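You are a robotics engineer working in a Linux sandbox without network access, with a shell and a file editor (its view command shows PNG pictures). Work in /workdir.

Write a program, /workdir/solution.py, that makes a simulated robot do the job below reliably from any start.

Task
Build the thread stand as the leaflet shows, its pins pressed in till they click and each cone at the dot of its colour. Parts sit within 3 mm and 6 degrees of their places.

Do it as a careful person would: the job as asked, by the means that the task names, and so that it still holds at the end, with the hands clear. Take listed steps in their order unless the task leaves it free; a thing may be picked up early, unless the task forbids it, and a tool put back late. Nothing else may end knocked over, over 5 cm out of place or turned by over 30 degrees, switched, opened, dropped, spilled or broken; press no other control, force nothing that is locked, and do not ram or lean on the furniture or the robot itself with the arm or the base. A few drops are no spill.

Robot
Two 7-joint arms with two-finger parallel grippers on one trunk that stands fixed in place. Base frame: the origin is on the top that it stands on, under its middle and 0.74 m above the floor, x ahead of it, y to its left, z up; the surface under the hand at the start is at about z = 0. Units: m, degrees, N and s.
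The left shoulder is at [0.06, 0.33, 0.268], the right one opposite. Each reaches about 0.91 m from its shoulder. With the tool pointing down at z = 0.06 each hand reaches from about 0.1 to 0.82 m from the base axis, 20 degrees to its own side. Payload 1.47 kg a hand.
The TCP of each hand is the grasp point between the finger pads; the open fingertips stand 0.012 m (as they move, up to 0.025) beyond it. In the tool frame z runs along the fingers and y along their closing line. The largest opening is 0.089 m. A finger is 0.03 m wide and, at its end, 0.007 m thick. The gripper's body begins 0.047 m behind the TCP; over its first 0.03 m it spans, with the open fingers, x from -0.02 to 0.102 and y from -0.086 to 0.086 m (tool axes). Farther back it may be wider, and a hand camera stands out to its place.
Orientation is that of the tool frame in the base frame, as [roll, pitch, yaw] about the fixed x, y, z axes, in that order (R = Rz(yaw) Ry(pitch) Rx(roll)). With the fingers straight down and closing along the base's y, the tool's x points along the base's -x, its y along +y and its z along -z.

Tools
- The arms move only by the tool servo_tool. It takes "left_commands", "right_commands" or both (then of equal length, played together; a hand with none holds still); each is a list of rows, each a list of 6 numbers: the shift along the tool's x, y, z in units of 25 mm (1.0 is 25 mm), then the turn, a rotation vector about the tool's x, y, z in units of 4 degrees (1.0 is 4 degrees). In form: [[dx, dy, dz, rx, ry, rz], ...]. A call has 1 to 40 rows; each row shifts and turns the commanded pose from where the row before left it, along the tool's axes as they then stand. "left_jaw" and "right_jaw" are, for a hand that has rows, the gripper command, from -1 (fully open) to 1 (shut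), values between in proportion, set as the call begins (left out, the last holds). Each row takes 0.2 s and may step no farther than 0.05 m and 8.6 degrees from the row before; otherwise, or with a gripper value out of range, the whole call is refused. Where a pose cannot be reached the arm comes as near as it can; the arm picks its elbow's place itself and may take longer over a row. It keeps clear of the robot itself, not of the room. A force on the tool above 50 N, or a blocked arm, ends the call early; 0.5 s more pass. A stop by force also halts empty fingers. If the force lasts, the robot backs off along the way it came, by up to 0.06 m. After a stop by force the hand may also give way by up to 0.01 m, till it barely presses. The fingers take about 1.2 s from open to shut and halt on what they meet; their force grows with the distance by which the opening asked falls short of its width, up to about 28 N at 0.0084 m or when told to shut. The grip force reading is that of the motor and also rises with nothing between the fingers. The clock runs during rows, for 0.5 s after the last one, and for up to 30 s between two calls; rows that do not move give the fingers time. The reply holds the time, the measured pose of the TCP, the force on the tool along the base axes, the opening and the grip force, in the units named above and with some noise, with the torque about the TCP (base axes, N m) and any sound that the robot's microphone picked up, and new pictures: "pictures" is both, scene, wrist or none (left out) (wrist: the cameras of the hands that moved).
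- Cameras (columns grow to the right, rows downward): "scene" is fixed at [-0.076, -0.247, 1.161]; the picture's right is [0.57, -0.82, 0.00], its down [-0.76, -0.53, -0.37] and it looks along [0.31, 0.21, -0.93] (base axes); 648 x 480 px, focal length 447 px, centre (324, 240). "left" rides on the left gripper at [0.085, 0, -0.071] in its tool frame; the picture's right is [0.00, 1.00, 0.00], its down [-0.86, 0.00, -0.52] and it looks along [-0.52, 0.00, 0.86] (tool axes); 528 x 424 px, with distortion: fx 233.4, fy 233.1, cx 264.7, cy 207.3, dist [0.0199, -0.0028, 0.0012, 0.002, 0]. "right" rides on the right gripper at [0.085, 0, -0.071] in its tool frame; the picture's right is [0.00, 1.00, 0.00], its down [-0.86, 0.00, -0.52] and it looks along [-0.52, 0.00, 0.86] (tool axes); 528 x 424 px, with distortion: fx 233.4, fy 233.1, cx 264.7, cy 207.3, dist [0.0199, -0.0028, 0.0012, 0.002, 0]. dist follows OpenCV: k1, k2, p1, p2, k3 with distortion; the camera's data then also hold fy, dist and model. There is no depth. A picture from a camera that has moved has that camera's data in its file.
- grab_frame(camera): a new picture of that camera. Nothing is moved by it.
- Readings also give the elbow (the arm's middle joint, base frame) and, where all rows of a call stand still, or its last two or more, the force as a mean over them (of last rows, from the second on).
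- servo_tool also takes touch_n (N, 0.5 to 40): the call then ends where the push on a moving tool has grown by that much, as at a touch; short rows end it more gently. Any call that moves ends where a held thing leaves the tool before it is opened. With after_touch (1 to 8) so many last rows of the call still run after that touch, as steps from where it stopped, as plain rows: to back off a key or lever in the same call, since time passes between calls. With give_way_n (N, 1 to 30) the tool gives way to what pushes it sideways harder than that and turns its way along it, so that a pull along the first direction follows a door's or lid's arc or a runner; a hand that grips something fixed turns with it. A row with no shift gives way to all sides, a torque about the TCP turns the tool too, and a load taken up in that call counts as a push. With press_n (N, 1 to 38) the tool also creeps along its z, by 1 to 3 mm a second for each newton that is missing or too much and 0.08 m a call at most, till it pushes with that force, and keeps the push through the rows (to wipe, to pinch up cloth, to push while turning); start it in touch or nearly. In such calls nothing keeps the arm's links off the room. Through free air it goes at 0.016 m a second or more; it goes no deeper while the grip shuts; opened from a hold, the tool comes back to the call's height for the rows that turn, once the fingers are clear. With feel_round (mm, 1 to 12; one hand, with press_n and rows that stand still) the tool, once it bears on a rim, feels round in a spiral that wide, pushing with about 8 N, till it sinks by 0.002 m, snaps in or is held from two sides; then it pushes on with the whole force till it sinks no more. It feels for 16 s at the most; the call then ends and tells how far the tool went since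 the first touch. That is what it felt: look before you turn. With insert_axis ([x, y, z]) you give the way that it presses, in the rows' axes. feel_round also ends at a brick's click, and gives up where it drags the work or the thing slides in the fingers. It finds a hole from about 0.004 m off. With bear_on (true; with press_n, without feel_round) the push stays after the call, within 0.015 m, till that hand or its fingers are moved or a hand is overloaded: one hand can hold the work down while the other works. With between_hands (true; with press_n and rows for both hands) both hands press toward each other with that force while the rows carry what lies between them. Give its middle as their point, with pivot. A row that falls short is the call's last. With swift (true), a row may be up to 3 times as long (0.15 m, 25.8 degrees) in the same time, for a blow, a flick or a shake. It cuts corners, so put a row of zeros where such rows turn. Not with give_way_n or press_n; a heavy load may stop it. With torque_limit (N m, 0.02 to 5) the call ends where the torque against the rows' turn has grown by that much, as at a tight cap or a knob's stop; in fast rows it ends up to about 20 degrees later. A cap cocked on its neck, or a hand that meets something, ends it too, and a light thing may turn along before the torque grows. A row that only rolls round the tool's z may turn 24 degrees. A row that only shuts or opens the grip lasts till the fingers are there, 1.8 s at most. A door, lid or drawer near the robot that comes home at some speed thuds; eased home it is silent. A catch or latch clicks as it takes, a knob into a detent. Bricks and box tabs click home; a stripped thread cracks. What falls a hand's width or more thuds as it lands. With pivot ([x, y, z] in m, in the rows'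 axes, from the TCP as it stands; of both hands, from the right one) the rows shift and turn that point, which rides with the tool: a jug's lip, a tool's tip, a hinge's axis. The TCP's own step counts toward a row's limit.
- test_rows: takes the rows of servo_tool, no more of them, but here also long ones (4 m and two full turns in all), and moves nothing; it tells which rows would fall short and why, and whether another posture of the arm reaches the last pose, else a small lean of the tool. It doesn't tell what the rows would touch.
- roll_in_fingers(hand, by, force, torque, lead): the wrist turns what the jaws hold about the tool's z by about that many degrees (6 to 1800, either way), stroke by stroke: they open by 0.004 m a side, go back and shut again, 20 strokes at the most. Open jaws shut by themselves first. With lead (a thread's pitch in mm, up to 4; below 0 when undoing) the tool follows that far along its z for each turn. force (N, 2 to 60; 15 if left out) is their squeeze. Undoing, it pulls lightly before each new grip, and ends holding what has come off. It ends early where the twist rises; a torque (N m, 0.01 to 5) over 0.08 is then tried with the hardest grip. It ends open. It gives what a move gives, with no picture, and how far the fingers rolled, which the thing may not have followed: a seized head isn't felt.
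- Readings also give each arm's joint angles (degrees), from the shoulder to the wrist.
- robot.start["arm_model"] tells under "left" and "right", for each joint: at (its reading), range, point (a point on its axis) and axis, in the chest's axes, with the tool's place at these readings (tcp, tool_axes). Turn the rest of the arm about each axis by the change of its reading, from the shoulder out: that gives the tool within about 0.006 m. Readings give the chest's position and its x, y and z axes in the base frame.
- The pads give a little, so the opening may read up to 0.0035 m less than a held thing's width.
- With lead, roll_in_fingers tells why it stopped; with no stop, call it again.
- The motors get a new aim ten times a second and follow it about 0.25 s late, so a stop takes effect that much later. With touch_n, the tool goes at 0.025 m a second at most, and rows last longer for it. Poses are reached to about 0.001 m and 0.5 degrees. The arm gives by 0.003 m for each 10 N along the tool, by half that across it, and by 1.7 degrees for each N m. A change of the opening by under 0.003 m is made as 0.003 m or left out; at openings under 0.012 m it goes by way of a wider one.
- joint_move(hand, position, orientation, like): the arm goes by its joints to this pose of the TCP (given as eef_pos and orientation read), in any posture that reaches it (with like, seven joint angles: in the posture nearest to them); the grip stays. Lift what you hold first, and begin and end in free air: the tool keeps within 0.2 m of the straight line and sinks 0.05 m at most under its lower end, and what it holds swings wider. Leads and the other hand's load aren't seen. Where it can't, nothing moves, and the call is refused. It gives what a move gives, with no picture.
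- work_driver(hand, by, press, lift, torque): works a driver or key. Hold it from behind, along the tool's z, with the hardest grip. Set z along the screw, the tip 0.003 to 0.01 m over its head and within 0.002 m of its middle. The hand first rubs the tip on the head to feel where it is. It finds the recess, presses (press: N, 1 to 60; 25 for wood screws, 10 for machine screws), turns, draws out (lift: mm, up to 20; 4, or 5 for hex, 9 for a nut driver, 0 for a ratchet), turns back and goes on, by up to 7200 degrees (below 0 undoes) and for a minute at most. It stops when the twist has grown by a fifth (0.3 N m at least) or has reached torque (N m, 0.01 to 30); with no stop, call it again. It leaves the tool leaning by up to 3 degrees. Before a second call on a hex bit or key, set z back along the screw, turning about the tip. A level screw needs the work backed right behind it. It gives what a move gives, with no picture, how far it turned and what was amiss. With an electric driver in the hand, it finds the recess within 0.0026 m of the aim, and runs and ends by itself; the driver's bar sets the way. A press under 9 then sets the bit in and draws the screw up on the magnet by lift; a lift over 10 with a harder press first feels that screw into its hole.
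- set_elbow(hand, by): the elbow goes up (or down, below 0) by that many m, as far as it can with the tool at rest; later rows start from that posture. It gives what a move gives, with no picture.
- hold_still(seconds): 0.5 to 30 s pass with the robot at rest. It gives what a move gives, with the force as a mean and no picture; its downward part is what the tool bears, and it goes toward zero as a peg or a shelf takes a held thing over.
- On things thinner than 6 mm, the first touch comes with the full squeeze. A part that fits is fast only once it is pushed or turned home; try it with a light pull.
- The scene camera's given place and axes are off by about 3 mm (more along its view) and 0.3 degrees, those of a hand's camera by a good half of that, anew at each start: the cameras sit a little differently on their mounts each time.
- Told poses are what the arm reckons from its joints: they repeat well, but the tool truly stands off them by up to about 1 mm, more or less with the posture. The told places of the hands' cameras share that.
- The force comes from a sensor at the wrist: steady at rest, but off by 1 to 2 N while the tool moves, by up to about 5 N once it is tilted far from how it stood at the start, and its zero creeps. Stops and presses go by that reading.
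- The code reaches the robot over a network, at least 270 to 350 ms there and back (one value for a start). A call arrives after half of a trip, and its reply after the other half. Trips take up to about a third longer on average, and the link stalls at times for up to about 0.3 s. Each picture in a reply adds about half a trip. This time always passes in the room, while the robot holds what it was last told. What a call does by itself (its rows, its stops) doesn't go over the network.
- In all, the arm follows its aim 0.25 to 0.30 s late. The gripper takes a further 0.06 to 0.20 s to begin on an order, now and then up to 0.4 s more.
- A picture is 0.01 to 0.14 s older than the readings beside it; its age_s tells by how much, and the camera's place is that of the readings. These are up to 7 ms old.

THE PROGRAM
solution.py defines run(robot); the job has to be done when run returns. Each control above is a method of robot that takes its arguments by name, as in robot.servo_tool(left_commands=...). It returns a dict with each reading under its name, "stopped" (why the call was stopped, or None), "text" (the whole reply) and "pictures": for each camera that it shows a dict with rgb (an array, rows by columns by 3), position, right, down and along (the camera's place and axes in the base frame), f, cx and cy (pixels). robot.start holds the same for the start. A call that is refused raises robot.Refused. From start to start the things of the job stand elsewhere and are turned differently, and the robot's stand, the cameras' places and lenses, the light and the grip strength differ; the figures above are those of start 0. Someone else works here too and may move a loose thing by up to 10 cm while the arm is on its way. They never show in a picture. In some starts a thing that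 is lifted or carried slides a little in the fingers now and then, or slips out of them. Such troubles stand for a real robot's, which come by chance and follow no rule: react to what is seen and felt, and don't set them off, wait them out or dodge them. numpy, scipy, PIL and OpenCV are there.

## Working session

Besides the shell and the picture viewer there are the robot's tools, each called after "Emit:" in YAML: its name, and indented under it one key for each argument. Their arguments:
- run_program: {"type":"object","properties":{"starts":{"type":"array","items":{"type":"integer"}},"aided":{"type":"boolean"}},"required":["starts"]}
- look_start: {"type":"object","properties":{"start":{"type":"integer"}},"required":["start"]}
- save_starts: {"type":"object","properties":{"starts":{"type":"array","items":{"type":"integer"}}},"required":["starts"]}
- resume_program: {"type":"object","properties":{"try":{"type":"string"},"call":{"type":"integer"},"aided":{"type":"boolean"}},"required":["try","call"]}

Start 0 reads:
time: 0.0
left_eef_pos: [0.3866, 0.2541, 0.3524]
left_orientation: [180.0, 0.0, 179.9]
left_force: [-0.1, 0.1, 0.0]
left_wrist_torque: [-0.02, -0.01, 0.0]
left_opening: 0.0888
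left_grip_force: 0.0
left_joint angles: [59.7, -34.9, -32.9, 121.7, -18.1, 88.7, -147.8]
left_elbow: [0.019, 0.458, 0.5339]
right_eef_pos: [0.455, -0.0849, 0.273]
right_orientation: [180.0, 0.0, 180.0]
right_force: [-0.1, 0.0, -0.2]
right_wrist_torque: [0.0, -0.01, 0.0]
right_opening: 0.0888
right_grip_force: 0.1
right_joint angles: [25.9, -2.4, 5.8, 112.2, 0.2, 70.2, -148.4]
right_elbow: [0.094, -0.3079, 0.5632]
chest position: [-0.0, 0.0002, 0.2678]
chest axes: [[1.0, -0.0004, 0.0], [0.0004, 1.0, 0.0], [0.0, 0.0, 1.0]]
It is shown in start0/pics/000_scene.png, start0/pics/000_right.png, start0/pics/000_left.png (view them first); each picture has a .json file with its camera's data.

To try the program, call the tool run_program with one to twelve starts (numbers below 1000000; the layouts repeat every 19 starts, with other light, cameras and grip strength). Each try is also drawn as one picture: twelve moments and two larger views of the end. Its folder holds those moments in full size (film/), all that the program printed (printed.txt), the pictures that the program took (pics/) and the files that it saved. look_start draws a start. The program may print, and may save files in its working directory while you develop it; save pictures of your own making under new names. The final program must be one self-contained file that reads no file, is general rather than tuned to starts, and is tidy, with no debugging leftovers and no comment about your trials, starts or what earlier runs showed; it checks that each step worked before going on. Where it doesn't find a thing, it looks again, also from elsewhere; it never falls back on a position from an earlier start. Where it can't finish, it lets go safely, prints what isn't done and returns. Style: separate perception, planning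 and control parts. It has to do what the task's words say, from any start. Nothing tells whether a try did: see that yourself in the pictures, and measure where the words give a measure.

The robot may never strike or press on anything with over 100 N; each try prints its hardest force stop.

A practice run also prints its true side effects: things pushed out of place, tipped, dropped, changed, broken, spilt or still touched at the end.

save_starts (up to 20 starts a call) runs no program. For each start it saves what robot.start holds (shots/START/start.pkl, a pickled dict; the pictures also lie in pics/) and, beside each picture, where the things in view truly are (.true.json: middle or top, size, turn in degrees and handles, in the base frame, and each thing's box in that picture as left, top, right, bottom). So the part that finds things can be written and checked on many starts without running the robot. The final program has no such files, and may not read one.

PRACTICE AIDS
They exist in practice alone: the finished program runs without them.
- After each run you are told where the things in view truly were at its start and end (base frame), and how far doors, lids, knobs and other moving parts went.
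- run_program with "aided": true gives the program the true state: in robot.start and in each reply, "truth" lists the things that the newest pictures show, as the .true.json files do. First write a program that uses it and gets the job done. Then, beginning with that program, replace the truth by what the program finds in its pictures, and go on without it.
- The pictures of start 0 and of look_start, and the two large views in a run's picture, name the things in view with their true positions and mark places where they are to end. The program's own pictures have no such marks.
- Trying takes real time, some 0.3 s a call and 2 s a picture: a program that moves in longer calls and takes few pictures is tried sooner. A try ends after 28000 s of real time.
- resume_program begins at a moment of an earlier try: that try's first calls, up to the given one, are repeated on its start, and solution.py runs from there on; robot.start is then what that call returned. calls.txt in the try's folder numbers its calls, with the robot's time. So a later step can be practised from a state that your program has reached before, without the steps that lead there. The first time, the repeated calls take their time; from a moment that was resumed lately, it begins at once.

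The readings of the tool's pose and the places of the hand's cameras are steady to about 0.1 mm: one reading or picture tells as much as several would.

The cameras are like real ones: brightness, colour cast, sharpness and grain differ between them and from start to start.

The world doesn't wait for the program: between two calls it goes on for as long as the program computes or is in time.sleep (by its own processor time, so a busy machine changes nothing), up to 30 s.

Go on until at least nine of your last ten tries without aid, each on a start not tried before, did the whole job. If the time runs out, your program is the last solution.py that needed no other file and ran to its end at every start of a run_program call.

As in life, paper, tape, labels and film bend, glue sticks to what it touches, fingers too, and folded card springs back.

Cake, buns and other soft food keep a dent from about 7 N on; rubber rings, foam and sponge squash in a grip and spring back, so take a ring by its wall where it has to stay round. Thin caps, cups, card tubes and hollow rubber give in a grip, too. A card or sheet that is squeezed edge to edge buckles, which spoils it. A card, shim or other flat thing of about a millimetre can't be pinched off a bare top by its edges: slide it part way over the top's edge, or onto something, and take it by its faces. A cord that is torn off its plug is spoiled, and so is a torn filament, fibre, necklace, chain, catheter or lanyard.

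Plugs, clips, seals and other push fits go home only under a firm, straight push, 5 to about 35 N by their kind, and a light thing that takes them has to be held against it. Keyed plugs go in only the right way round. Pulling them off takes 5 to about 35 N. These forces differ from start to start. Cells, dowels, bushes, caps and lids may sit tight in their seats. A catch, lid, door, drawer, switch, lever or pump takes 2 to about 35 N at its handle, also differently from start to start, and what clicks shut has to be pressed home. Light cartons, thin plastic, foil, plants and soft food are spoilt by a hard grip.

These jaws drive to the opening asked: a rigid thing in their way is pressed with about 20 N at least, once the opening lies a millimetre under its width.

```bash
cd /workdir; ls -laR . | head -50; cat start0/pics/*.json; nproc; python3 --version; python3 -c "import cv2, scipy, numpy; print(cv2.__version__, scipy.__version__, numpy.__version__)"
```

```text
.:
total 16
drwxr-xr-x  4 agent agent 4096 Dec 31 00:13 .
drwxr-xr-x 22 root  root  4096 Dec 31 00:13 ..
drwxr-xr-x  2 agent agent 4096 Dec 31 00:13 pics
drwxr-xr-x  3 agent agent 4096 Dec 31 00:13 start0

./pics:
total 8
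drwxr-xr-x 2 agent agent 4096 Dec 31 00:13 .
drwxr-xr-x 4 agent agent 4096 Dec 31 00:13 ..

./start0:
total 12
drwxr-xr-x 3 agent agent 4096 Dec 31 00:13 .
drwxr-xr-x 4 agent agent 4096 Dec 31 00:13 ..
drwxr-xr-x 2 agent agent 4096 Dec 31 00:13 pics

./start0/pics:
total 1052
drwxr-xr-x 2 agent agent   4096 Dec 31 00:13 .
drwxr-xr-x 3 agent agent   4096 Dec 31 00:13 ..
-rw-r--r-- 1 agent agent    270 Jan  1  1970 000_left.json
-rw-r--r-- 1 agent agent 324013 Jan  1  1970 000_left.png
-rw-r--r-- 1 agent agent    271 Jan  1  1970 000_right.json
-rw-r--r-- 1 agent agent 263603 Jan  1  1970 000_right.png
-rw-r--r-- 1 agent agent    197 Jan  1  1970 000_scene.json
-rw-r--r-- 1 agent agent 458934 Jan  1  1970 000_scene.png
{"position": [0.3013, 0.2535, 0.4233], "right": [0.0013, 1.0, 0.0013], "down": [0.855, -0.0018, 0.5187], "along": [0.5187, 0.0005, -0.855], "f": 233.4, "cx": 264.7, "cy": 207.3, "fy": 233.1, "dist": [0.0199, -0.0028, 0.0012, 0.002, 0], "model": "radial", "age_s": 0.041}{"position": [0.3694, -0.0854, 0.3443], "right": [-0.0002, 1.0, 0.0004], "down": [0.855, 0.0001, 0.5187], "along": [0.5187, 0.0005, -0.855], "f": 233.4, "cx": 264.7, "cy": 207.3, "fy": 233.1, "dist": [0.0199, -0.0028, 0.0012, 0.002, 0], "model": "radial", "age_s": 0.046}{"position": [-0.076, -0.247, 1.161], "right": [0.5678, -0.8232, 0.0], "down": [-0.7645, -0.5273, -0.3708], "along": [0.3052, 0.2105, -0.9287], "f": 446.8, "cx": 324.0, "cy": 240.0, "age_s": 0.042}2
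Python 3.13.15
4.12.0 1.16.1 2.3.5
```

View /workdir/start0/pics/000_scene.png

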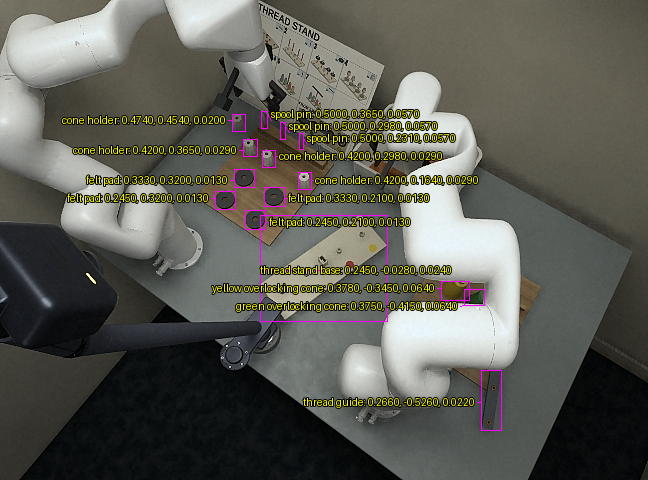

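View /workdir/start0/pics/000_right.png

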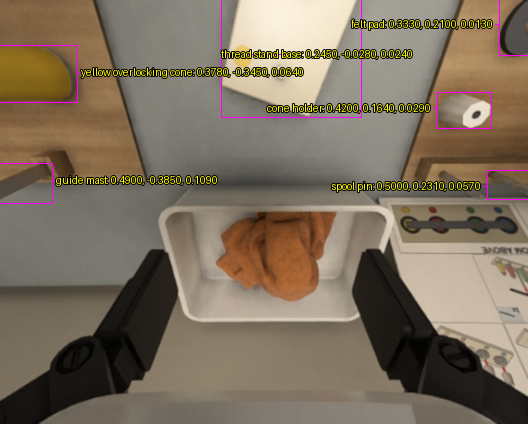

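View /workdir/start0/pics/000_left.png

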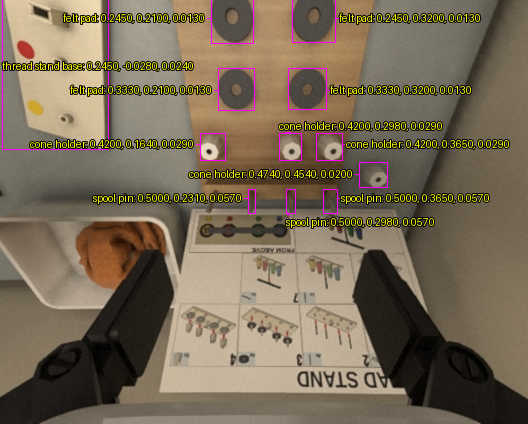

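Emit:
save_starts:
  starts: [0,1,2,3,4,5,6,7,8,9,10,11,12,13,14,15,16,17,18]

```text
shots/0: start.pkl, pics/000_scene.true.json, pics/000_right.true.json, pics/000_left.true.json
shots/1: start.pkl, pics/000_scene.true.json, pics/000_right.true.json, pics/000_left.true.json
shots/2: start.pkl, pics/000_scene.true.json, pics/000_right.true.json, pics/000_left.true.json
shots/3: start.pkl, pics/000_scene.true.json, pics/000_right.true.json, pics/000_left.true.json
shots/4: start.pkl, pics/000_scene.true.json, pics/000_right.true.json, pics/000_left.true.json
shots/5: start.pkl, pics/000_scene.true.json, pics/000_right.true.json, pics/000_left.true.json
shots/6: start.pkl, pics/000_scene.true.json, pics/000_right.true.json, pics/000_left.true.json
shots/7: start.pkl, pics/000_scene.true.json, pics/000_right.true.json, pics/000_left.true.json
shots/8: start.pkl, pics/000_scene.true.json, pics/000_right.true.json, pics/000_left.true.json
shots/9: start.pkl, pics/000_scene.true.json, pics/000_right.true.json, pics/000_left.true.json
shots/10: start.pkl, pics/000_scene.true.json, pics/000_right.true.json, pics/000_left.true.json
shots/11: start.pkl, pics/000_scene.true.json, pics/000_right.true.json, pics/000_left.true.json
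shots/12: start.pkl, pics/000_scene.true.json, pics/000_right.true.json, pics/000_left.true.json
shots/13: start.pkl, pics/000_scene.true.json, pics/000_right.true.json, pics/000_left.true.json
shots/14: start.pkl, pics/000_scene.true.json, pics/000_right.true.json, pics/000_left.true.json
shots/15: start.pkl, pics/000_scene.true.json, pics/000_right.true.json, pics/000_left.true.json
shots/16: start.pkl, pics/000_scene.true.json, pics/000_right.true.json, pics/000_left.true.json
shots/17: start.pkl, pics/000_scene.true.json, pics/000_right.true.json, pics/000_left.true.json
shots/18: start.pkl, pics/000_scene.true.json, pics/000_right.true.json, pics/000_left.true.json
```

Emit:
look_start:
  start: 1

```text
time: 0.0
left_eef_pos: [0.4124, 0.2097, 0.3197]
left_orientation: [-179.9, 0.0, 179.9]
left_force: [0.2, -0.3, -0.2]
left_wrist_torque: [0.04, 0.02, 0.0]
left_opening: 0.0889
left_grip_force: 0.1
left_joint angles: [48.0, -23.1, -23.9, 122.4, -9.2, 79.0, -152.5]
left_elbow: [0.029, 0.3974, 0.5558]
right_eef_pos: [0.3817, -0.0876, 0.344]
right_orientation: [180.0, 0.0, 180.0]
right_force: [0.0, 0.0, -0.1]
right_wrist_torque: [0.0, -0.01, 0.0]
right_opening: 0.0889
right_grip_force: 0.1
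right_joint angles: [45.1, -14.8, -6.9, 113.1, -1.8, 81.5, -141.3]
right_elbow: [0.047, -0.352, 0.5651]
chest position: [0.0001, 0.0, 0.268]
chest axes: [[1.0, -0.0004, 0.0], [0.0004, 1.0, 0.0], [0.0, 0.0, 1.0]]
head pan, tilt: [-10.1, 59.1]
pictures: runs/002_start1/pics/000_scene.png, runs/002_start1/pics/000_right.png, runs/002_start1/pics/000_left.png
```

```bash
cd /workdir; ls -R shots/0 runs; for c in scene left right; do echo $c; cat shots/0/pics/000_$c.true.json; echo; done; python3 -c "
import pickle
d=pickle.load(open('shots/0/start.pkl','rb'))
for k,v in d.items():
    if k=='pictures':
        for c,p in v.items(): print(c,{a:(b if a!='rgb' else b.shape) for a,b in p.items()})
    else: print(k,repr(v))
"
```

```text
runs:
002_start1

runs/002_start1:
pics

runs/002_start1/pics:
000_left.json
000_left.png
000_right.json
000_right.png
000_scene.json
000_scene.png

shots/0:
pics
start.pkl

shots/0/pics:
000_left.json
000_left.png
000_left.true.json
000_right.json
000_right.png
000_right.true.json
000_scene.json
000_scene.png
000_scene.true.json
scene
{"time_s": 0.0, "things": [{"name": "thread stand base", "centre": [0.245, -0.028, 0.024], "size": [0.345, 0.12, 0.047], "yaw": -18.0, "tilt": 0, "foot_top_z": [0.0, 0.047], "box": [260, 215, 387, 321]}, {"name": "felt pad", "centre": [0.245, 0.32, 0.013], "size": [0.054, 0.054, 0.008], "yaw": -90.0, "tilt": 0, "foot_top_z": [0.009, 0.017], "box": [215, 191, 235, 209]}, {"name": "cone holder", "centre": [0.42, 0.365, 0.029], "size": [0.037, 0.039, 0.04], "yaw": -90.0, "tilt": 0, "foot_top_z": [0.009, 0.049], "box": [243, 139, 257, 156]}, {"name": "felt pad", "centre": [0.245, 0.21, 0.013], "size": [0.054, 0.054, 0.008], "yaw": -90.0, "tilt": 0, "foot_top_z": [0.009, 0.017], "box": [245, 210, 265, 229]}, {"name":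 "cone holder", "centre": [0.42, 0.298, 0.029], "size": [0.037, 0.039, 0.04], "yaw": -90.0, "tilt": 0, "foot_top_z": [0.009, 0.049], "box": [262, 150, 275, 167]}, {"name": "green overlocking cone", "centre": [0.375, -0.415, 0.064], "size": [0.053, 0.056, 0.11], "yaw": -90.0, "tilt": 0, "foot_top_z": [0.009, 0.119], "box": [464, 289, 484, 305]}, {"name": "felt pad", "centre": [0.333, 0.32, 0.013], "size": [0.054, 0.054, 0.008], "yaw": -90.0, "tilt": 0, "foot_top_z": [0.009, 0.017], "box": [234, 169, 254, 187]}, {"name": "cone holder", "centre": [0.474, 0.454, 0.02], "size": [0.037, 0.039, 0.04], "yaw": -111.0, "tilt": 0, "foot_top_z": [0.0, 0.04], "box": [232, 114, 245, 131]}, {"name": "felt pad", "centre": [0.333, 0.21, 0.013], "size": [0.054, 0.054, 0.008], "yaw": -90.0, "tilt": 0, "foot_top_z": [0.009, 0.017], "box": [264, 187, 284, 206]}, {"name": "cone holder", "centre": [0.42, 0.164, 0.029], "size": [0.037, 0.039, 0.04], "yaw": -90.0, "tilt": 0, "foot_top_z": [0.009, 0.049], "box": [298, 172, 311, 189]}, {"name": "yellow overlocking cone", "centre": [0.378, -0.345, 0.064], "size": [0.053, 0.056, 0.11], "yaw": 93.0, "tilt": 0, "foot_top_z": [0.009, 0.119], "box": [441, 281, 469, 300]}, {"name": "guide mast", "centre": [0.49, -0.385, 0.109], "size": [0.008, 0.016, 0.2], "yaw": -90.0, "tilt": 0, "foot_top_z": [0.009, 0.209]}, {"name": "thread guide", "centre": [0.266, -0.526, 0.022], "size": [0.296, 0.025, 0.026], "yaw": 18.0, "tilt": 1, "foot_top_z": [0.006, 0.038], "box": [481, 370, 501, 430]}, {"name": "spool pin", "centre": [0.5, 0.365, 0.057], "size": [0.009, 0.009, 0.097], "yaw": -90.0, "tilt": 0, "foot_top_z": [0.009, 0.106], "box": [261, 111, 267, 128]}, {"name": "spool pin", "centre": [0.5, 0.298, 0.057], "size": [0.009, 0.009, 0.097], "yaw": -90.0, "tilt": 0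, "foot_top_z": [0.009, 0.106], "box": [280, 122, 285, 139]}, {"name": "spool pin", "centre": [0.5, 0.231, 0.057], "size": [0.009, 0.009, 0.097], "yaw": -90.0, "tilt": 0, "foot_top_z": [0.009, 0.106], "box": [299, 133, 303, 149]}]}
left
{"time_s": 0.0, "things": [{"name": "thread stand base", "centre": [0.245, -0.028, 0.024], "size": [0.345, 0.12, 0.047], "yaw": -18.0, "tilt": 0, "foot_top_z": [0.0, 0.047], "box": [2, -12, 108, 149]}, {"name": "felt pad", "centre": [0.245, 0.32, 0.013], "size": [0.054, 0.054, 0.008], "yaw": -90.0, "tilt": 0, "foot_top_z": [0.009, 0.017], "box": [292, -10, 335, 42]}, {"name": "cone holder", "centre": [0.42, 0.365, 0.029], "size": [0.037, 0.039, 0.04], "yaw": -90.0, "tilt": 0, "foot_top_z": [0.009, 0.049], "box": [316, 133, 342, 160]}, {"name": "felt pad", "centre": [0.245, 0.21, 0.013], "size": [0.054, 0.054, 0.008], "yaw": -90.0, "tilt": 0, "foot_top_z": [0.009, 0.017], "box": [211, -10, 253, 43]}, {"name": "cone holder", "centre": [0.42, 0.298, 0.029], "size": [0.037, 0.039, 0.04], "yaw": -90.0, "tilt": 0, "foot_top_z": [0.009, 0.049], "box": [279, 133, 301, 160]}, {"name": "green overlocking cone", "centre": [0.375, -0.415, 0.064], "size": [0.053, 0.056, 0.11], "yaw": -90.0, "tilt": 0, "foot_top_z": [0.009, 0.119]}, {"name": "felt pad", "centre": [0.333, 0.32, 0.013], "size": [0.054, 0.054, 0.008], "yaw": -90.0, "tilt": 0, "foot_top_z": [0.009, 0.017], "box": [288, 68, 326, 109]}, {"name": "cone holder", "centre": [0.474, 0.454, 0.02], "size": [0.037, 0.039, 0.04], "yaw": -111.0, "tilt": 0, "foot_top_z": [0.0, 0.04], "box": [359, 162, 387, 187]}, {"name": "felt pad", "centre": [0.333, 0.21, 0.013], "size": [0.054, 0.054, 0.008], "yaw": -90.0, "tilt": 0, "foot_top_z": [0.009, 0.017], "box": [218, 68, 254, 110]}, {"name": "cone holder",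 "centre": [0.42, 0.164, 0.029], "size": [0.037, 0.039, 0.04], "yaw": -90.0, "tilt": 0, "foot_top_z": [0.009, 0.049], "box": [200, 133, 225, 160]}, {"name": "yellow overlocking cone", "centre": [0.378, -0.345, 0.064], "size": [0.053, 0.056, 0.11], "yaw": 93.0, "tilt": 0, "foot_top_z": [0.009, 0.119]}, {"name": "guide mast", "centre": [0.49, -0.385, 0.109], "size": [0.008, 0.016, 0.2], "yaw": -90.0, "tilt": 0, "foot_top_z": [0.009, 0.209]}, {"name": "thread guide", "centre": [0.266, -0.526, 0.022], "size": [0.296, 0.025, 0.026], "yaw": 18.0, "tilt": 1, "foot_top_z": [0.006, 0.038]}, {"name": "spool pin", "centre": [0.5, 0.365, 0.057], "size": [0.009, 0.009, 0.097], "yaw": -90.0, "tilt": 0, "foot_top_z": [0.009, 0.106], "box": [323, 189, 337, 213]}, {"name": "spool pin", "centre": [0.5, 0.298, 0.057], "size": [0.009, 0.009, 0.097], "yaw": -90.0, "tilt": 0, "foot_top_z": [0.009, 0.106], "box": [286, 189, 295, 213]}, {"name": "spool pin", "centre": [0.5, 0.231, 0.057], "size": [0.009, 0.009, 0.097], "yaw": -90.0, "tilt": 0, "foot_top_z": [0.009, 0.106], "box": [248, 189, 255, 213]}]}
right
{"time_s": 0.0, "things": [{"name": "thread stand base", "centre": [0.245, -0.028, 0.024], "size": [0.345, 0.12, 0.047], "yaw": -18.0, "tilt": 0, "foot_top_z": [0.0, 0.047], "box": [221, -11, 361, 117]}, {"name": "felt pad", "centre": [0.245, 0.32, 0.013], "size": [0.054, 0.054, 0.008], "yaw": -90.0, "tilt": 0, "foot_top_z": [0.009, 0.017]}, {"name": "cone holder", "centre": [0.42, 0.365, 0.029], "size": [0.037, 0.039, 0.04], "yaw": -90.0, "tilt": 0, "foot_top_z": [0.009, 0.049]}, {"name": "felt pad", "centre": [0.245, 0.21, 0.013], "size": [0.054, 0.054, 0.008], "yaw": -90.0, "tilt": 0, "foot_top_z": [0.009, 0.017]}, {"name": "cone holder", "centre": [0.42, 0.298, 0.029], "size": [0.037,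 0.039, 0.04], "yaw": -90.0, "tilt": 0, "foot_top_z": [0.009, 0.049]}, {"name": "green overlocking cone", "centre": [0.375, -0.415, 0.064], "size": [0.053, 0.056, 0.11], "yaw": -90.0, "tilt": 0, "foot_top_z": [0.009, 0.119]}, {"name": "felt pad", "centre": [0.333, 0.32, 0.013], "size": [0.054, 0.054, 0.008], "yaw": -90.0, "tilt": 0, "foot_top_z": [0.009, 0.017]}, {"name": "cone holder", "centre": [0.474, 0.454, 0.02], "size": [0.037, 0.039, 0.04], "yaw": -111.0, "tilt": 0, "foot_top_z": [0.0, 0.04]}, {"name": "felt pad", "centre": [0.333, 0.21, 0.013], "size": [0.054, 0.054, 0.008], "yaw": -90.0, "tilt": 0, "foot_top_z": [0.009, 0.017], "box": [499, -8, 541, 55]}, {"name": "cone holder", "centre": [0.42, 0.164, 0.029], "size": [0.037, 0.039, 0.04], "yaw": -90.0, "tilt": 0, "foot_top_z": [0.009, 0.049], "box": [437, 92, 491, 128]}, {"name": "yellow overlocking cone", "centre": [0.378, -0.345, 0.064], "size": [0.053, 0.056, 0.11], "yaw": 93.0, "tilt": 0, "foot_top_z": [0.009, 0.119], "box": [-7, 45, 77, 102]}, {"name": "guide mast", "centre": [0.49, -0.385, 0.109], "size": [0.008, 0.016, 0.2], "yaw": -90.0, "tilt": 0, "foot_top_z": [0.009, 0.209], "box": [-6, 163, 52, 203]}, {"name": "thread guide", "centre": [0.266, -0.526, 0.022], "size": [0.296, 0.025, 0.026], "yaw": 18.0, "tilt": 1, "foot_top_z": [0.006, 0.038]}, {"name": "spool pin", "centre": [0.5, 0.365, 0.057], "size": [0.009, 0.009, 0.097], "yaw": -90.0, "tilt": 0, "foot_top_z": [0.009, 0.106]}, {"name": "spool pin", "centre": [0.5, 0.298, 0.057], "size": [0.009, 0.009, 0.097], "yaw": -90.0, "tilt": 0, "foot_top_z": [0.009, 0.106]}, {"name": "spool pin", "centre": [0.5, 0.231, 0.057], "size": [0.009, 0.009, 0.097], "yaw": -90.0, "tilt": 0, "foot_top_z": [0.009, 0.106], "box": [487, 170, 539, 199]}]}
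stopped None
text 'time: 0.0\nleft_eef_pos: [0.3866, 0.2541, 0.3524]\nleft_orientation: [180.0, 0.0, 179.9]\nleft_force: [-0.1, 0.1, 0.0]\nleft_wrist_torque: [-0.02, -0.01, 0.0]\nleft_opening: 0.0888\nleft_grip_force: 0.0\nleft_joint angles: [59.7, -34.9, -32.9, 121.7, -18.1, 88.7, -147.8]\nleft_elbow: [0.019, 0.458, 0.5339]\nright_eef_pos: [0.455, -0.0849, 0.273]\nright_orientation: [180.0, 0.0, 180.0]\nright_force: [-0.1, 0.0, -0.2]\nright_wrist_torque: [0.0, -0.01, 0.0]\nright_opening: 0.0888\nright_grip_force: 0.1\nright_joint angles: [25.9, -2.4, 5.8, 112.2, 0.2, 70.2, -148.4]\nright_elbow: [0.094, -0.3079, 0.5632]\nchest position: [-0.0, 0.0002, 0.2678]\nchest axes: [[1.0, -0.0004, 0.0], [0.0004, 1.0, 0.0], [0.0, 0.0, 1.0]]'
time 0.0
left_eef_pos [0.3866, 0.2541, 0.3524]
left_orientation [180.0, 0.0, 179.9]
left_force [-0.1, 0.1, 0.0]
left_wrist_torque [-0.02, -0.01, 0.0]
left_opening 0.0888
left_grip_force 0.0
left_joint angles [59.7, -34.9, -32.9, 121.7, -18.1, 88.7, -147.8]
left_elbow [0.019, 0.458, 0.5339]
right_eef_pos [0.455, -0.0849, 0.273]
right_orientation [180.0, 0.0, 180.0]
right_force [-0.1, 0.0, -0.2]
right_wrist_torque [0.0, -0.01, 0.0]
right_opening 0.0888
right_grip_force 0.1
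right_joint angles [25.9, -2.4, 5.8, 112.2, 0.2, 70.2, -148.4]
right_elbow [0.094, -0.3079, 0.5632]
chest position [-0.0, 0.0002, 0.2678]
chest axes [[1.0, -0.0004, 0.0], [0.0004, 1.0, 0.0], [0.0, 0.0, 1.0]]
scene {'position': array([-0.076, -0.247,  1.161]), 'right': array([ 0.5678, -0.8232,  0.    ]), 'down': array([-0.7645, -0.5273, -0.3708]), 'along': array([ 0.3052,  0.2105, -0.9287]), 'f': 446.8, 'cx': 324.0, 'cy': 240.0, 'age_s': 0.042, 'rgb': (480, 648, 3)}
right {'position': array([ 0.3694, -0.0854,  0.3443]), 'right': array([-2.e-04,  1.e+00,  4.e-04]), 'down': array([8.550e-01, 1.000e-04, 5.187e-01]), 'along': array([ 5.187e-01,  5.000e-04, -8.550e-01]), 'f': 233.4, 'cx': 264.7, 'cy': 207.3, 'fy': 233.1, 'dist': array([ 0.0199, -0.0028,  0.0012,  0.002 ,  0.    ]), 'model': 'radial', 'age_s': 0.046, 'rgb': (424, 528, 3)}
left {'position': array([0.3013, 0.2535, 0.4233]), 'right': array([0.0013, 1.    , 0.0013]), 'down': array([ 0.855 , -0.0018,  0.5187]), 'along': array([ 5.187e-01,  5.000e-04, -8.550e-01]), 'f': 233.4, 'cx': 264.7, 'cy': 207.3, 'fy': 233.1, 'dist': array([ 0.0199, -0.0028,  0.0012,  0.002 ,  0.    ]), 'model': 'radial', 'age_s': 0.041, 'rgb': (424, 528, 3)}
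arm_model {'left': {'at': [59.75, -34.88, -32.9, 121.74, -18.14, 88.67, -147.84], 'range': [[-175.0, 175.0], [-116.0, 118.0], [-175.0, 175.0], [-3.0, 181.0], [-175.0, 175.0], [-95.0, 178.0], [-175.0, 175.0]], 'point': [[0.06, 0.33, 0.0], [0.06, 0.33, 0.0], [-0.0244, 0.4747, 0.2404], [0.0184, 0.4579, 0.2656], [0.3224, 0.2947, 0.3313], [0.3224, 0.2947, 0.3313], [0.3867, 0.2542, 0.2343]], 'axis': [[0.0, 0.0, -1.0], [0.8638, 0.5038, 0.0], [0.2881, -0.494, -0.8204], [0.5008, 0.8079, -0.3106], [-0.8457, 0.5331, 0.0233], [0.5333, 0.8459, 0.0006], [-0.0002, -0.0006, 1.0]], 'slides': [False, False, False, False, False, False, False], 'tcp': [0.3867, 0.2543, 0.0845], 'tool_axes': [[-1.0, 0.0012, -0.0002], [0.0012, 1.0, 0.0006], [0.0002, 0.0006, -1.0]]}, 'right': {'at': [25.9, -2.39, 5.84, 112.16, 0.25, 70.19, -148.37], 'range': [[-175.0, 175.0], [-116.0, 118.0], [-175.0, 175.0], [-3.0, 181.0], [-175.0, 175.0], [-95.0, 178.0], [-175.0, 175.0]], 'point': [[0.06, -0.33, 0.0], [0.06, -0.33, 0.0], [0.049, -0.3353, 0.2928], [0.0936, -0.3077, 0.295], [0.3901, -0.1245, 0.252], [0.3901, -0.1245, 0.252], [0.4549, -0.0847, 0.155]], 'axis': [[0.0, 0.0, 1.0], [-0.4368, 0.8996, 0.0], [-0.0375, -0.0182, 0.9991], [-0.526, 0.8505, -0.0042], [0.801, 0.4938, -0.3384], [-0.5248, 0.8512, -0.0002], [0.0004, 0.0001, -1.0]], 'slides': [False, False, False, False, False, False, False], 'tcp': [0.4549, -0.0846, 0.0052], 'tool_axes': [[-1.0, -0.0004, -0.0004], [-0.0004, 1.0, 0.0001], [0.0004, 0.0001, -1.0]]}}
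```

View /workdir/runs/002_start1/pics/000_scene.png

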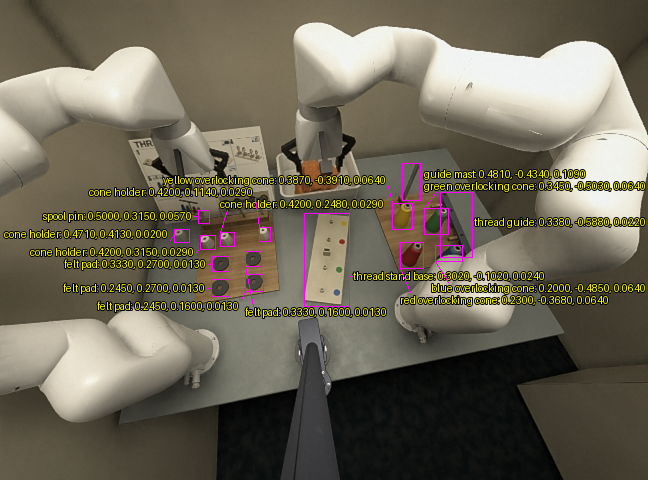

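```bash
cd /workdir; mkdir -p dev view; cat > dev/lay.py <<'E'
import json,pickle,sys
for s in range(19):
    d=pickle.load(open(f'shots/{s}/start.pkl','rb'))
    print('---',s,d['left_eef_pos'],d['right_eef_pos'],d['pictures']['scene']['position'],d['pictures']['scene']['f'],d['pictures']['left']['f'],d['pictures']['left']['rgb'].shape, d['arm_model']['left']['point'][0])
    t=json.load(open(f'shots/{s}/pics/000_scene.true.json'))['things']
    for x in sorted(t,key=lambda x:x['name']):
        print('   ',x['name'],x['centre'],x['size'],x['yaw'],x['tilt'],x['foot_top_z'],{k:v for k,v in x.items() if k not in('name','centre','size','yaw','tilt','foot_top_z','box')} or '')
E
python3 dev/lay.py > view/lay.txt; head -120 view/lay.txt; grep -- --- view/lay.txt
python3 - <<'E'
import pickle,cv2,numpy as np
for g in range(5):
    ims=[]
    for s in range(g*4,g*4+4):
        if s<19:
            d=pickle.load(open(f'/workdir/shots/{s}/start.pkl','rb'))
            im=d['pictures']['scene']['rgb'][:,:,::-1].copy()
            cv2.putText(im,str(s),(5,25),0,1,(0,255,255),2)
        else: im=np.zeros((480,648,3),np.uint8)
        ims.append(im)
    cv2.imwrite(f'/workdir/view/sc{g}.png',np.vstack([np.hstack(ims[:2]),np.hstack(ims[2:])]))
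E
```

```text
--- 0 [0.3866, 0.2541, 0.3524] [0.455, -0.0849, 0.273] [-0.076 -0.247  1.161] 446.8 233.4 (424, 528, 3) [0.06, 0.33, 0.0]
    cone holder [0.42, 0.365, 0.029] [0.037, 0.039, 0.04] -90.0 0 [0.009, 0.049] 
    cone holder [0.42, 0.298, 0.029] [0.037, 0.039, 0.04] -90.0 0 [0.009, 0.049] 
    cone holder [0.474, 0.454, 0.02] [0.037, 0.039, 0.04] -111.0 0 [0.0, 0.04] 
    cone holder [0.42, 0.164, 0.029] [0.037, 0.039, 0.04] -90.0 0 [0.009, 0.049] 
    felt pad [0.245, 0.32, 0.013] [0.054, 0.054, 0.008] -90.0 0 [0.009, 0.017] 
    felt pad [0.245, 0.21, 0.013] [0.054, 0.054, 0.008] -90.0 0 [0.009, 0.017] 
    felt pad [0.333, 0.32, 0.013] [0.054, 0.054, 0.008] -90.0 0 [0.009, 0.017] 
    felt pad [0.333, 0.21, 0.013] [0.054, 0.054, 0.008] -90.0 0 [0.009, 0.017] 
    green overlocking cone [0.375, -0.415, 0.064] [0.053, 0.056, 0.11] -90.0 0 [0.009, 0.119] 
    guide mast [0.49, -0.385, 0.109] [0.008, 0.016, 0.2] -90.0 0 [0.009, 0.209] 
    spool pin [0.5, 0.365, 0.057] [0.009, 0.009, 0.097] -90.0 0 [0.009, 0.106] 
    spool pin [0.5, 0.298, 0.057] [0.009, 0.009, 0.097] -90.0 0 [0.009, 0.106] 
    spool pin [0.5, 0.231, 0.057] [0.009, 0.009, 0.097] -90.0 0 [0.009, 0.106] 
    thread guide [0.266, -0.526, 0.022] [0.296, 0.025, 0.026] 18.0 1 [0.006, 0.038] 
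    thread stand base [0.245, -0.028, 0.024] [0.345, 0.12, 0.047] -18.0 0 [0.0, 0.047] 
    yellow overlocking cone [0.378, -0.345, 0.064] [0.053, 0.056, 0.11] 93.0 0 [0.009, 0.119] 
--- 1 [0.4124, 0.2097, 0.3197] [0.3817, -0.0876, 0.344] [-0.0934 -0.0118  0.7926] 248.6 233.4 (424, 528, 3) [0.06, 0.33, 0.0]
    blue overlocking cone [0.2, -0.485, 0.064] [0.053, 0.056, 0.11] -161.0 0 [0.009, 0.119] 
    cone holder [0.42, 0.315, 0.029] [0.037, 0.039, 0.04] -90.0 0 [0.009, 0.049] 
    cone holder [0.42, 0.248, 0.029] [0.037, 0.039, 0.04] -90.0 0 [0.009, 0.049] 
    cone holder [0.471, 0.413, 0.02] [0.037, 0.039, 0.04] -160.0 0 [0.0, 0.04] 
    cone holder [0.42, 0.114, 0.029] [0.037, 0.039, 0.04] -90.0 0 [0.009, 0.049] 
    felt pad [0.245, 0.27, 0.013] [0.054, 0.054, 0.008] -90.0 0 [0.009, 0.017] 
    felt pad [0.245, 0.16, 0.013] [0.054, 0.054, 0.008] -90.0 0 [0.009, 0.017] 
    felt pad [0.333, 0.27, 0.013] [0.054, 0.054, 0.008] -90.0 0 [0.009, 0.017] 
    felt pad [0.333, 0.16, 0.013] [0.054, 0.054, 0.008] -90.0 0 [0.009, 0.017] 
    green overlocking cone [0.345, -0.503, 0.064] [0.053, 0.056, 0.11] 37.0 0 [0.009, 0.119] 
    guide mast [0.481, -0.434, 0.109] [0.008, 0.016, 0.2] -88.0 0 [0.009, 0.209] 
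    red overlocking cone [0.23, -0.368, 0.064] [0.053, 0.056, 0.11] -47.0 0 [0.009, 0.119] 
    spool pin [0.5, 0.315, 0.057] [0.009, 0.009, 0.097] -90.0 0 [0.009, 0.106] 
    thread guide [0.338, -0.588, 0.022] [0.296, 0.025, 0.026] 174.0 1 [0.008, 0.036] 
    thread stand base [0.302, -0.102, 0.024] [0.345, 0.12, 0.047] -17.0 0 [0.0, 0.047] 
    yellow overlocking cone [0.387, -0.391, 0.064] [0.053, 0.056, 0.11] 0.0 0 [0.009, 0.119] 
--- 2 [0.4005, 0.2325, 0.3166] [0.4422, -0.1369, 0.2435] [-0.1146 -1.0347  0.4739] 586.2 233.4 (424, 528, 3) [0.06, 0.33, 0.0]
    blue overlocking cone [0.205, -0.422, 0.064] [0.053, 0.056, 0.11] 26.0 0 [0.009, 0.119] 
    cone holder [0.42, 0.365, 0.029] [0.037, 0.039, 0.04] -90.0 0 [0.009, 0.049] 
    cone holder [0.494, 0.461, 0.02] [0.037, 0.039, 0.04] -133.0 0 [0.0, 0.04] 
    cone holder [0.42, 0.231, 0.029] [0.037, 0.039, 0.04] -90.0 0 [0.009, 0.049] 
    cone holder [0.42, 0.164, 0.029] [0.037, 0.039, 0.04] -90.0 0 [0.009, 0.049] 
    felt pad [0.245, 0.32, 0.013] [0.054, 0.054, 0.008] -90.0 0 [0.009, 0.017] 
    felt pad [0.245, 0.21, 0.013] [0.054, 0.054, 0.008] -90.0 0 [0.009, 0.017] 
    felt pad [0.333, 0.32, 0.013] [0.054, 0.054, 0.008] -90.0 0 [0.009, 0.017] 
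    felt pad [0.333, 0.21, 0.013] [0.054, 0.054, 0.008] -90.0 0 [0.009, 0.017] 
    green overlocking cone [0.329, -0.419, 0.064] [0.053, 0.056, 0.11] -59.0 0 [0.009, 0.119] 
    guide mast [0.482, -0.379, 0.109] [0.008, 0.016, 0.2] -89.0 0 [0.009, 0.209] 
    red overlocking cone [0.256, -0.314, 0.064] [0.053, 0.056, 0.11] -89.0 0 [0.009, 0.119] 
    spool pin [0.5, 0.365, 0.057] [0.009, 0.009, 0.097] -90.0 0 [0.009, 0.106] 
    thread guide [0.301, -0.59, 0.013] [0.296, 0.025, 0.026] 9.0 180 [0.0, 0.026] 
    thread stand base [0.282, -0.069, 0.024] [0.345, 0.12, 0.047] 139.0 0 [0.0, 0.047] 
    yellow overlocking cone [0.389, -0.328, 0.064] [0.053, 0.056, 0.11] -136.0 0 [0.009, 0.119] 
--- 3 [0.3587, 0.1584, 0.321] [0.3641, -0.1431, 0.3238] [-0.4397 -0.823   1.1427] 659.4 233.4 (424, 528, 3) [0.06, 0.33, 0.0]
    blue overlocking cone [0.108, -0.449, 0.055] [0.053, 0.056, 0.11] 94.0 0 [0.0, 0.11] 
    cone holder [0.377, 0.407, 0.02] [0.037, 0.039, 0.04] 1.0 0 [0.0, 0.04] 
    cone holder [0.37, 0.248, 0.029] [0.037, 0.039, 0.04] -90.0 0 [0.009, 0.049] 
    cone holder [0.37, 0.181, 0.029] [0.037, 0.039, 0.04] -90.0 0 [0.009, 0.049] 
    cone holder [0.37, 0.114, 0.029] [0.037, 0.039, 0.04] -90.0 0 [0.009, 0.049] 
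    felt pad [0.195, 0.27, 0.013] [0.054, 0.054, 0.008] -90.0 0 [0.009, 0.017] 
    felt pad [0.195, 0.16, 0.013] [0.054, 0.054, 0.008] -90.0 0 [0.009, 0.017] 
    felt pad [0.283, 0.27, 0.013] [0.054, 0.054, 0.008] -90.0 0 [0.009, 0.017] 
    felt pad [0.283, 0.16, 0.013] [0.054, 0.054, 0.008] -90.0 0 [0.009, 0.017] 
    green overlocking cone [0.295, -0.474, 0.064] [0.053, 0.056, 0.11] 6.0 0 [0.009, 0.119] 
    guide mast [0.44, -0.435, 0.109] [0.008, 0.016, 0.2] -90.0 0 [0.009, 0.209] 
    red overlocking cone [0.215, -0.365, 0.064] [0.053, 0.056, 0.11] -90.0 0 [0.009, 0.119] 
    spool pin [0.45, 0.315, 0.057] [0.009, 0.009, 0.097] -90.0 0 [0.009, 0.106] 
    thread guide [0.315, -0.556, 0.023] [0.296, 0.025, 0.026] 0.0 0 [0.01, 0.036] 
    thread stand base [0.276, -0.054, 0.024] [0.345, 0.12, 0.047] -19.0 0 [0.0, 0.047] 
    yellow overlocking cone [0.31, -0.374, 0.064] [0.053, 0.056, 0.11] 3.0 0 [0.009, 0.119] 
--- 4 [0.4361, 0.4693, 0.3011] [0.3859, 0.0675, 0.3211] [-0.1134  0.3628  1.4975] 659.4 233.4 (424, 528, 3) [0.06, 0.33, 0.0]
    blue overlocking cone [0.116, -0.177, 0.055] [0.053, 0.056, 0.11] 108.0 0 [0.0, 0.11] 
    cone holder [0.491, 0.648, 0.02] [0.037, 0.039, 0.04] 57.0 0 [0.0, 0.04] 
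    cone holder [0.42, 0.498, 0.029] [0.037, 0.039, 0.04] -90.0 0 [0.009, 0.049] 
    cone holder [0.42, 0.431, 0.029] [0.037, 0.039, 0.04] -90.0 0 [0.009, 0.049] 
    cone holder [0.42, 0.364, 0.029] [0.037, 0.039, 0.04] -90.0 0 [0.009, 0.049] 
    felt pad [0.245, 0.52, 0.013] [0.054, 0.054, 0.008] -90.0 0 [0.009, 0.017] 
    felt pad [0.245, 0.41, 0.013] [0.054, 0.054, 0.008] -90.0 0 [0.009, 0.017] 
    felt pad [0.333, 0.52, 0.013] [0.054, 0.054, 0.008] -90.0 0 [0.009, 0.017] 
    felt pad [0.333, 0.41, 0.013] [0.054, 0.054, 0.008] -90.0 0 [0.009, 0.017] 
    green overlocking cone [0.375, -0.215, 0.064] [0.053, 0.056, 0.11] -90.0 0 [0.009, 0.119] 
    guide mast [0.49, -0.185, 0.109] [0.008, 0.016, 0.2] -90.0 0 [0.009, 0.209] 
    red overlocking cone [0.234, -0.11, 0.064] [0.053, 0.056, 0.11] 77.0 0 [0.009, 0.119] 
    spool pin [0.5, 0.565, 0.057] [0.009, 0.009, 0.097] -90.0 0 [0.009, 0.106] 
    thread guide [0.365, -0.306, 0.023] [0.296, 0.025, 0.026] 0.0 0 [0.01, 0.036] 
    thread stand base [0.283, 0.1, 0.024] [0.345, 0.12, 0.047] -27.0 0 [0.0, 0.047] 
    yellow overlocking cone [0.3, -0.193, 0.064] [0.053, 0.056, 0.11] 94.0 0 [0.009, 0.119] 
--- 5 [0.3928, 0.2446, 0.3086] [0.3869, -0.059, 0.2796] [-0.0495 -0.8454  0.6777] 526.0 233.4 (424, 528, 3) [0.06, 0.33, 0.0]
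    blue overlocking cone [0.266, -0.428, 0.064] [0.053, 0.056, 0.11] 119.0 0 [0.009, 0.119] 
    cone holder [0.42, 0.365, 0.029] [0.037, 0.039, 0.04] -90.0 0 [0.009, 0.049] 
    cone holder [0.451, 0.505, 0.02] [0.037, 0.039, 0.04] 170.0 0 [0.0, 0.04] 
    cone holder [0.42, 0.231, 0.029] [0.037, 0.039, 0.04] -90.0 0 [0.009, 0.049] 
    cone holder [0.42, 0.164, 0.029] [0.037, 0.039, 0.04] -90.0 0 [0.009, 0.049] 
    felt pad [0.245, 0.32, 0.013] [0.054, 0.054, 0.008] -90.0 0 [0.009, 0.017] 
    felt pad [0.245, 0.21, 0.013] [0.054, 0.054, 0.008] -90.0 0 [0.009, 0.017] 
    felt pad [0.333, 0.32, 0.013] [0.054, 0.054, 0.008] -90.0 0 [0.009, 0.017] 
    felt pad [0.333, 0.21, 0.013] [0.054, 0.054, 0.008] -90.0 0 [0.009, 0.017] 
    green overlocking cone [0.356, -0.443, 0.064] [0.053, 0.056, 0.11] -107.0 0 [0.009, 0.119] 
    guide mast [0.49, -0.385, 0.109] [0.008, 0.016, 0.2] -90.0 0 [0.009, 0.209] 
    red overlocking cone [0.228, -0.186, 0.022] [0.053, 0.056, 0.11] 0.0 95 [-0.018, 0.062] 
    spool pin [0.5, 0.365, 0.057] [0.009, 0.009, 0.097] -90.0 0 [0.009, 0.106] 
    thread guide [0.365, -0.506, 0.023] [0.296, 0.025, 0.026] 0.0 0 [0.01, 0.036] 
    thread stand base [0.273, -0.044, 0.024] [0.345, 0.12, 0.047] 15.0 0 [0.0, 0.047] 
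    yellow overlocking cone [0.386, -0.301, 0.064] [0.053, 0.056, 0.11] -9.0 0 [0.009, 0.119] 
--- 6 [0.3548, 0.1653, 0.3301] [0.4316, -0.1672, 0.2679] [-0.0912 -0.011   0.7947] 252.1 233.4 (424, 528, 3) [0.06, 0.33, 0.0]
    cone holder [0.42, 0.315, 0.029] [0.037, 0.039, 0.04] -90.0 0 [0.009, 0.049] 
    cone holder [0.42, 0.248, 0.029] [0.037, 0.039, 0.04] -90.0 0 [0.009, 0.049] 
    cone holder [0.428, 0.399, 0.02] [0.037, 0.039, 0.04] 160.0 0 [0.0, 0.04] 
    cone holder [0.42, 0.114, 0.029] [0.037, 0.039, 0.04] -90.0 0 [0.009, 0.049] 
    felt pad [0.245, 0.27, 0.013] [0.054, 0.054, 0.008] -90.0 0 [0.009, 0.017] 
    felt pad [0.245, 0.16, 0.013] [0.054, 0.054, 0.008] -90.0 0 [0.009, 0.017] 
    felt pad [0.333, 0.27, 0.013] [0.054, 0.054, 0.008] -90.0 0 [0.009, 0.017] 
    felt pad [0.333, 0.16, 0.013] [0.054, 0.054, 0.008] -90.0 0 [0.009, 0.017] 
    green overlocking cone [0.308, -0.47, 0.064] [0.053, 0.056, 0.11] 109.0 0 [0.009, 0.119] 
    guide mast [0.49, -0.435, 0.109] [0.008, 0.016, 0.2] -90.0 0 [0.009, 0.209] 
    red overlocking cone [0.265, -0.365, 0.064] [0.053, 0.056, 0.11] -90.0 0 [0.009, 0.119] 
    spool pin [0.5, 0.315, 0.057] [0.009, 0.009, 0.097] -90.0 0 [0.009, 0.106] 
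    spool pin [0.5, 0.248, 0.057] [0.009, 0.009, 0.097] -90.0 0 [0.009, 0.106] 
    thread guide [0.365, -0.556, 0.023] [0.296, 0.025, 0.026] 0.0 0 [0.01, 0.036] 
    thread stand base [0.278, -0.123, 0.024] [0.345, 0.12, 0.047] 79.0 0 [0.0, 0.047] 
    yellow overlocking cone [0.396, -0.414, 0.064] [0.053, 0.056, 0.11] -13.0 0 [0.009, 0.119] 
--- 7 [0.3679, 0.2817, 0.3493] [0.3875, -0.0564, 0.325] [-0.0958 -0.0027  0.7892] 303.0 233.4 (424, 528, 3) [0.06, 0.33, 0.0]
--- 0 [0.3866, 0.2541, 0.3524] [0.455, -0.0849, 0.273] [-0.076 -0.247  1.161] 446.8 233.4 (424, 528, 3) [0.06, 0.33, 0.0]
--- 1 [0.4124, 0.2097, 0.3197] [0.3817, -0.0876, 0.344] [-0.0934 -0.0118  0.7926] 248.6 233.4 (424, 528, 3) [0.06, 0.33, 0.0]
--- 2 [0.4005, 0.2325, 0.3166] [0.4422, -0.1369, 0.2435] [-0.1146 -1.0347  0.4739] 586.2 233.4 (424, 528, 3) [0.06, 0.33, 0.0]
--- 3 [0.3587, 0.1584, 0.321] [0.3641, -0.1431, 0.3238] [-0.4397 -0.823   1.1427] 659.4 233.4 (424, 528, 3) [0.06, 0.33, 0.0]
--- 4 [0.4361, 0.4693, 0.3011] [0.3859, 0.0675, 0.3211] [-0.1134  0.3628  1.4975] 659.4 233.4 (424, 528, 3) [0.06, 0.33, 0.0]
--- 5 [0.3928, 0.2446, 0.3086] [0.3869, -0.059, 0.2796] [-0.0495 -0.8454  0.6777] 526.0 233.4 (424, 528, 3) [0.06, 0.33, 0.0]
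--- 6 [0.3548, 0.1653, 0.3301] [0.4316, -0.1672, 0.2679] [-0.0912 -0.011   0.7947] 252.1 233.4 (424, 528, 3) [0.06, 0.33, 0.0]
--- 7 [0.3679, 0.2817, 0.3493] [0.3875, -0.0564, 0.325] [-0.0958 -0.0027  0.7892] 303.0 233.4 (424, 528, 3) [0.06, 0.33, 0.0]
--- 8 [0.3511, 0.4842, 0.3524] [0.3905, 0.0301, 0.2876] [-0.0978  0.0104  0.7881] 282.3 233.4 (424, 528, 3) [0.06, 0.33, 0.0]
--- 9 [0.3857, 0.5116, 0.297] [0.4589, 0.0603, 0.2642] [-0.1097 -0.526   0.9108] 437.6 233.4 (424, 528, 3) [0.06, 0.33, 0.0]
--- 10 [0.3866, 0.4067, 0.3372] [0.4923, 0.0266, 0.2497] [-0.4896 -0.6999  0.3654] 564.8 233.4 (424, 528, 3) [0.06, 0.33, 0.0]
--- 11 [0.3653, 0.1387, 0.3311] [0.4096, -0.2158, 0.3213] [-0.0925 -0.0134  0.7938] 248.4 233.4 (424, 528, 3) [0.06, 0.33, 0.0]
--- 12 [0.3868, 0.3685, 0.292] [0.5497, -0.3305, 0.2916] [-0.4898 -0.6508  0.3944] 553.0 233.4 (424, 528, 3) [0.06, 0.33, 0.0]
--- 13 [0.3798, 0.0956, 0.3075] [0.3516, -0.173, 0.3311] [-0.1311 -1.0048  0.5375] 634.2 233.4 (424, 528, 3) [0.06, 0.33, 0.0]
--- 14 [0.3835, 0.2591, 0.2866] [0.3893, -0.0434, 0.3264] [-0.0944 -0.0065  0.7908] 307.5 233.4 (424, 528, 3) [0.06, 0.33, 0.0]
--- 15 [0.3507, 0.5115, 0.3525] [0.4623, 0.0232, 0.3213] [-0.2214 -0.4607  0.8238] 659.4 233.4 (424, 528, 3) [0.06, 0.33, 0.0]
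--- 16 [0.374, 0.116, 0.3162] [0.4079, -0.2182, 0.2652] [-0.0917 -0.0139  0.7948] 320.9 233.4 (424, 528, 3) [0.06, 0.33, 0.0]
--- 17 [0.4298, 0.1724, 0.2567] [0.4181, -0.2852, 0.3245] [-0.4756 -0.8879  1.0399] 659.4 233.4 (424, 528, 3) [0.06, 0.33, 0.0]
--- 18 [0.3822, 0.2617, 0.2921] [0.3725, -0.1208, 0.3285] [-0.0526 -0.2375  1.1614] 598.4 233.4 (424, 528, 3) [0.06, 0.33, 0.0]
```

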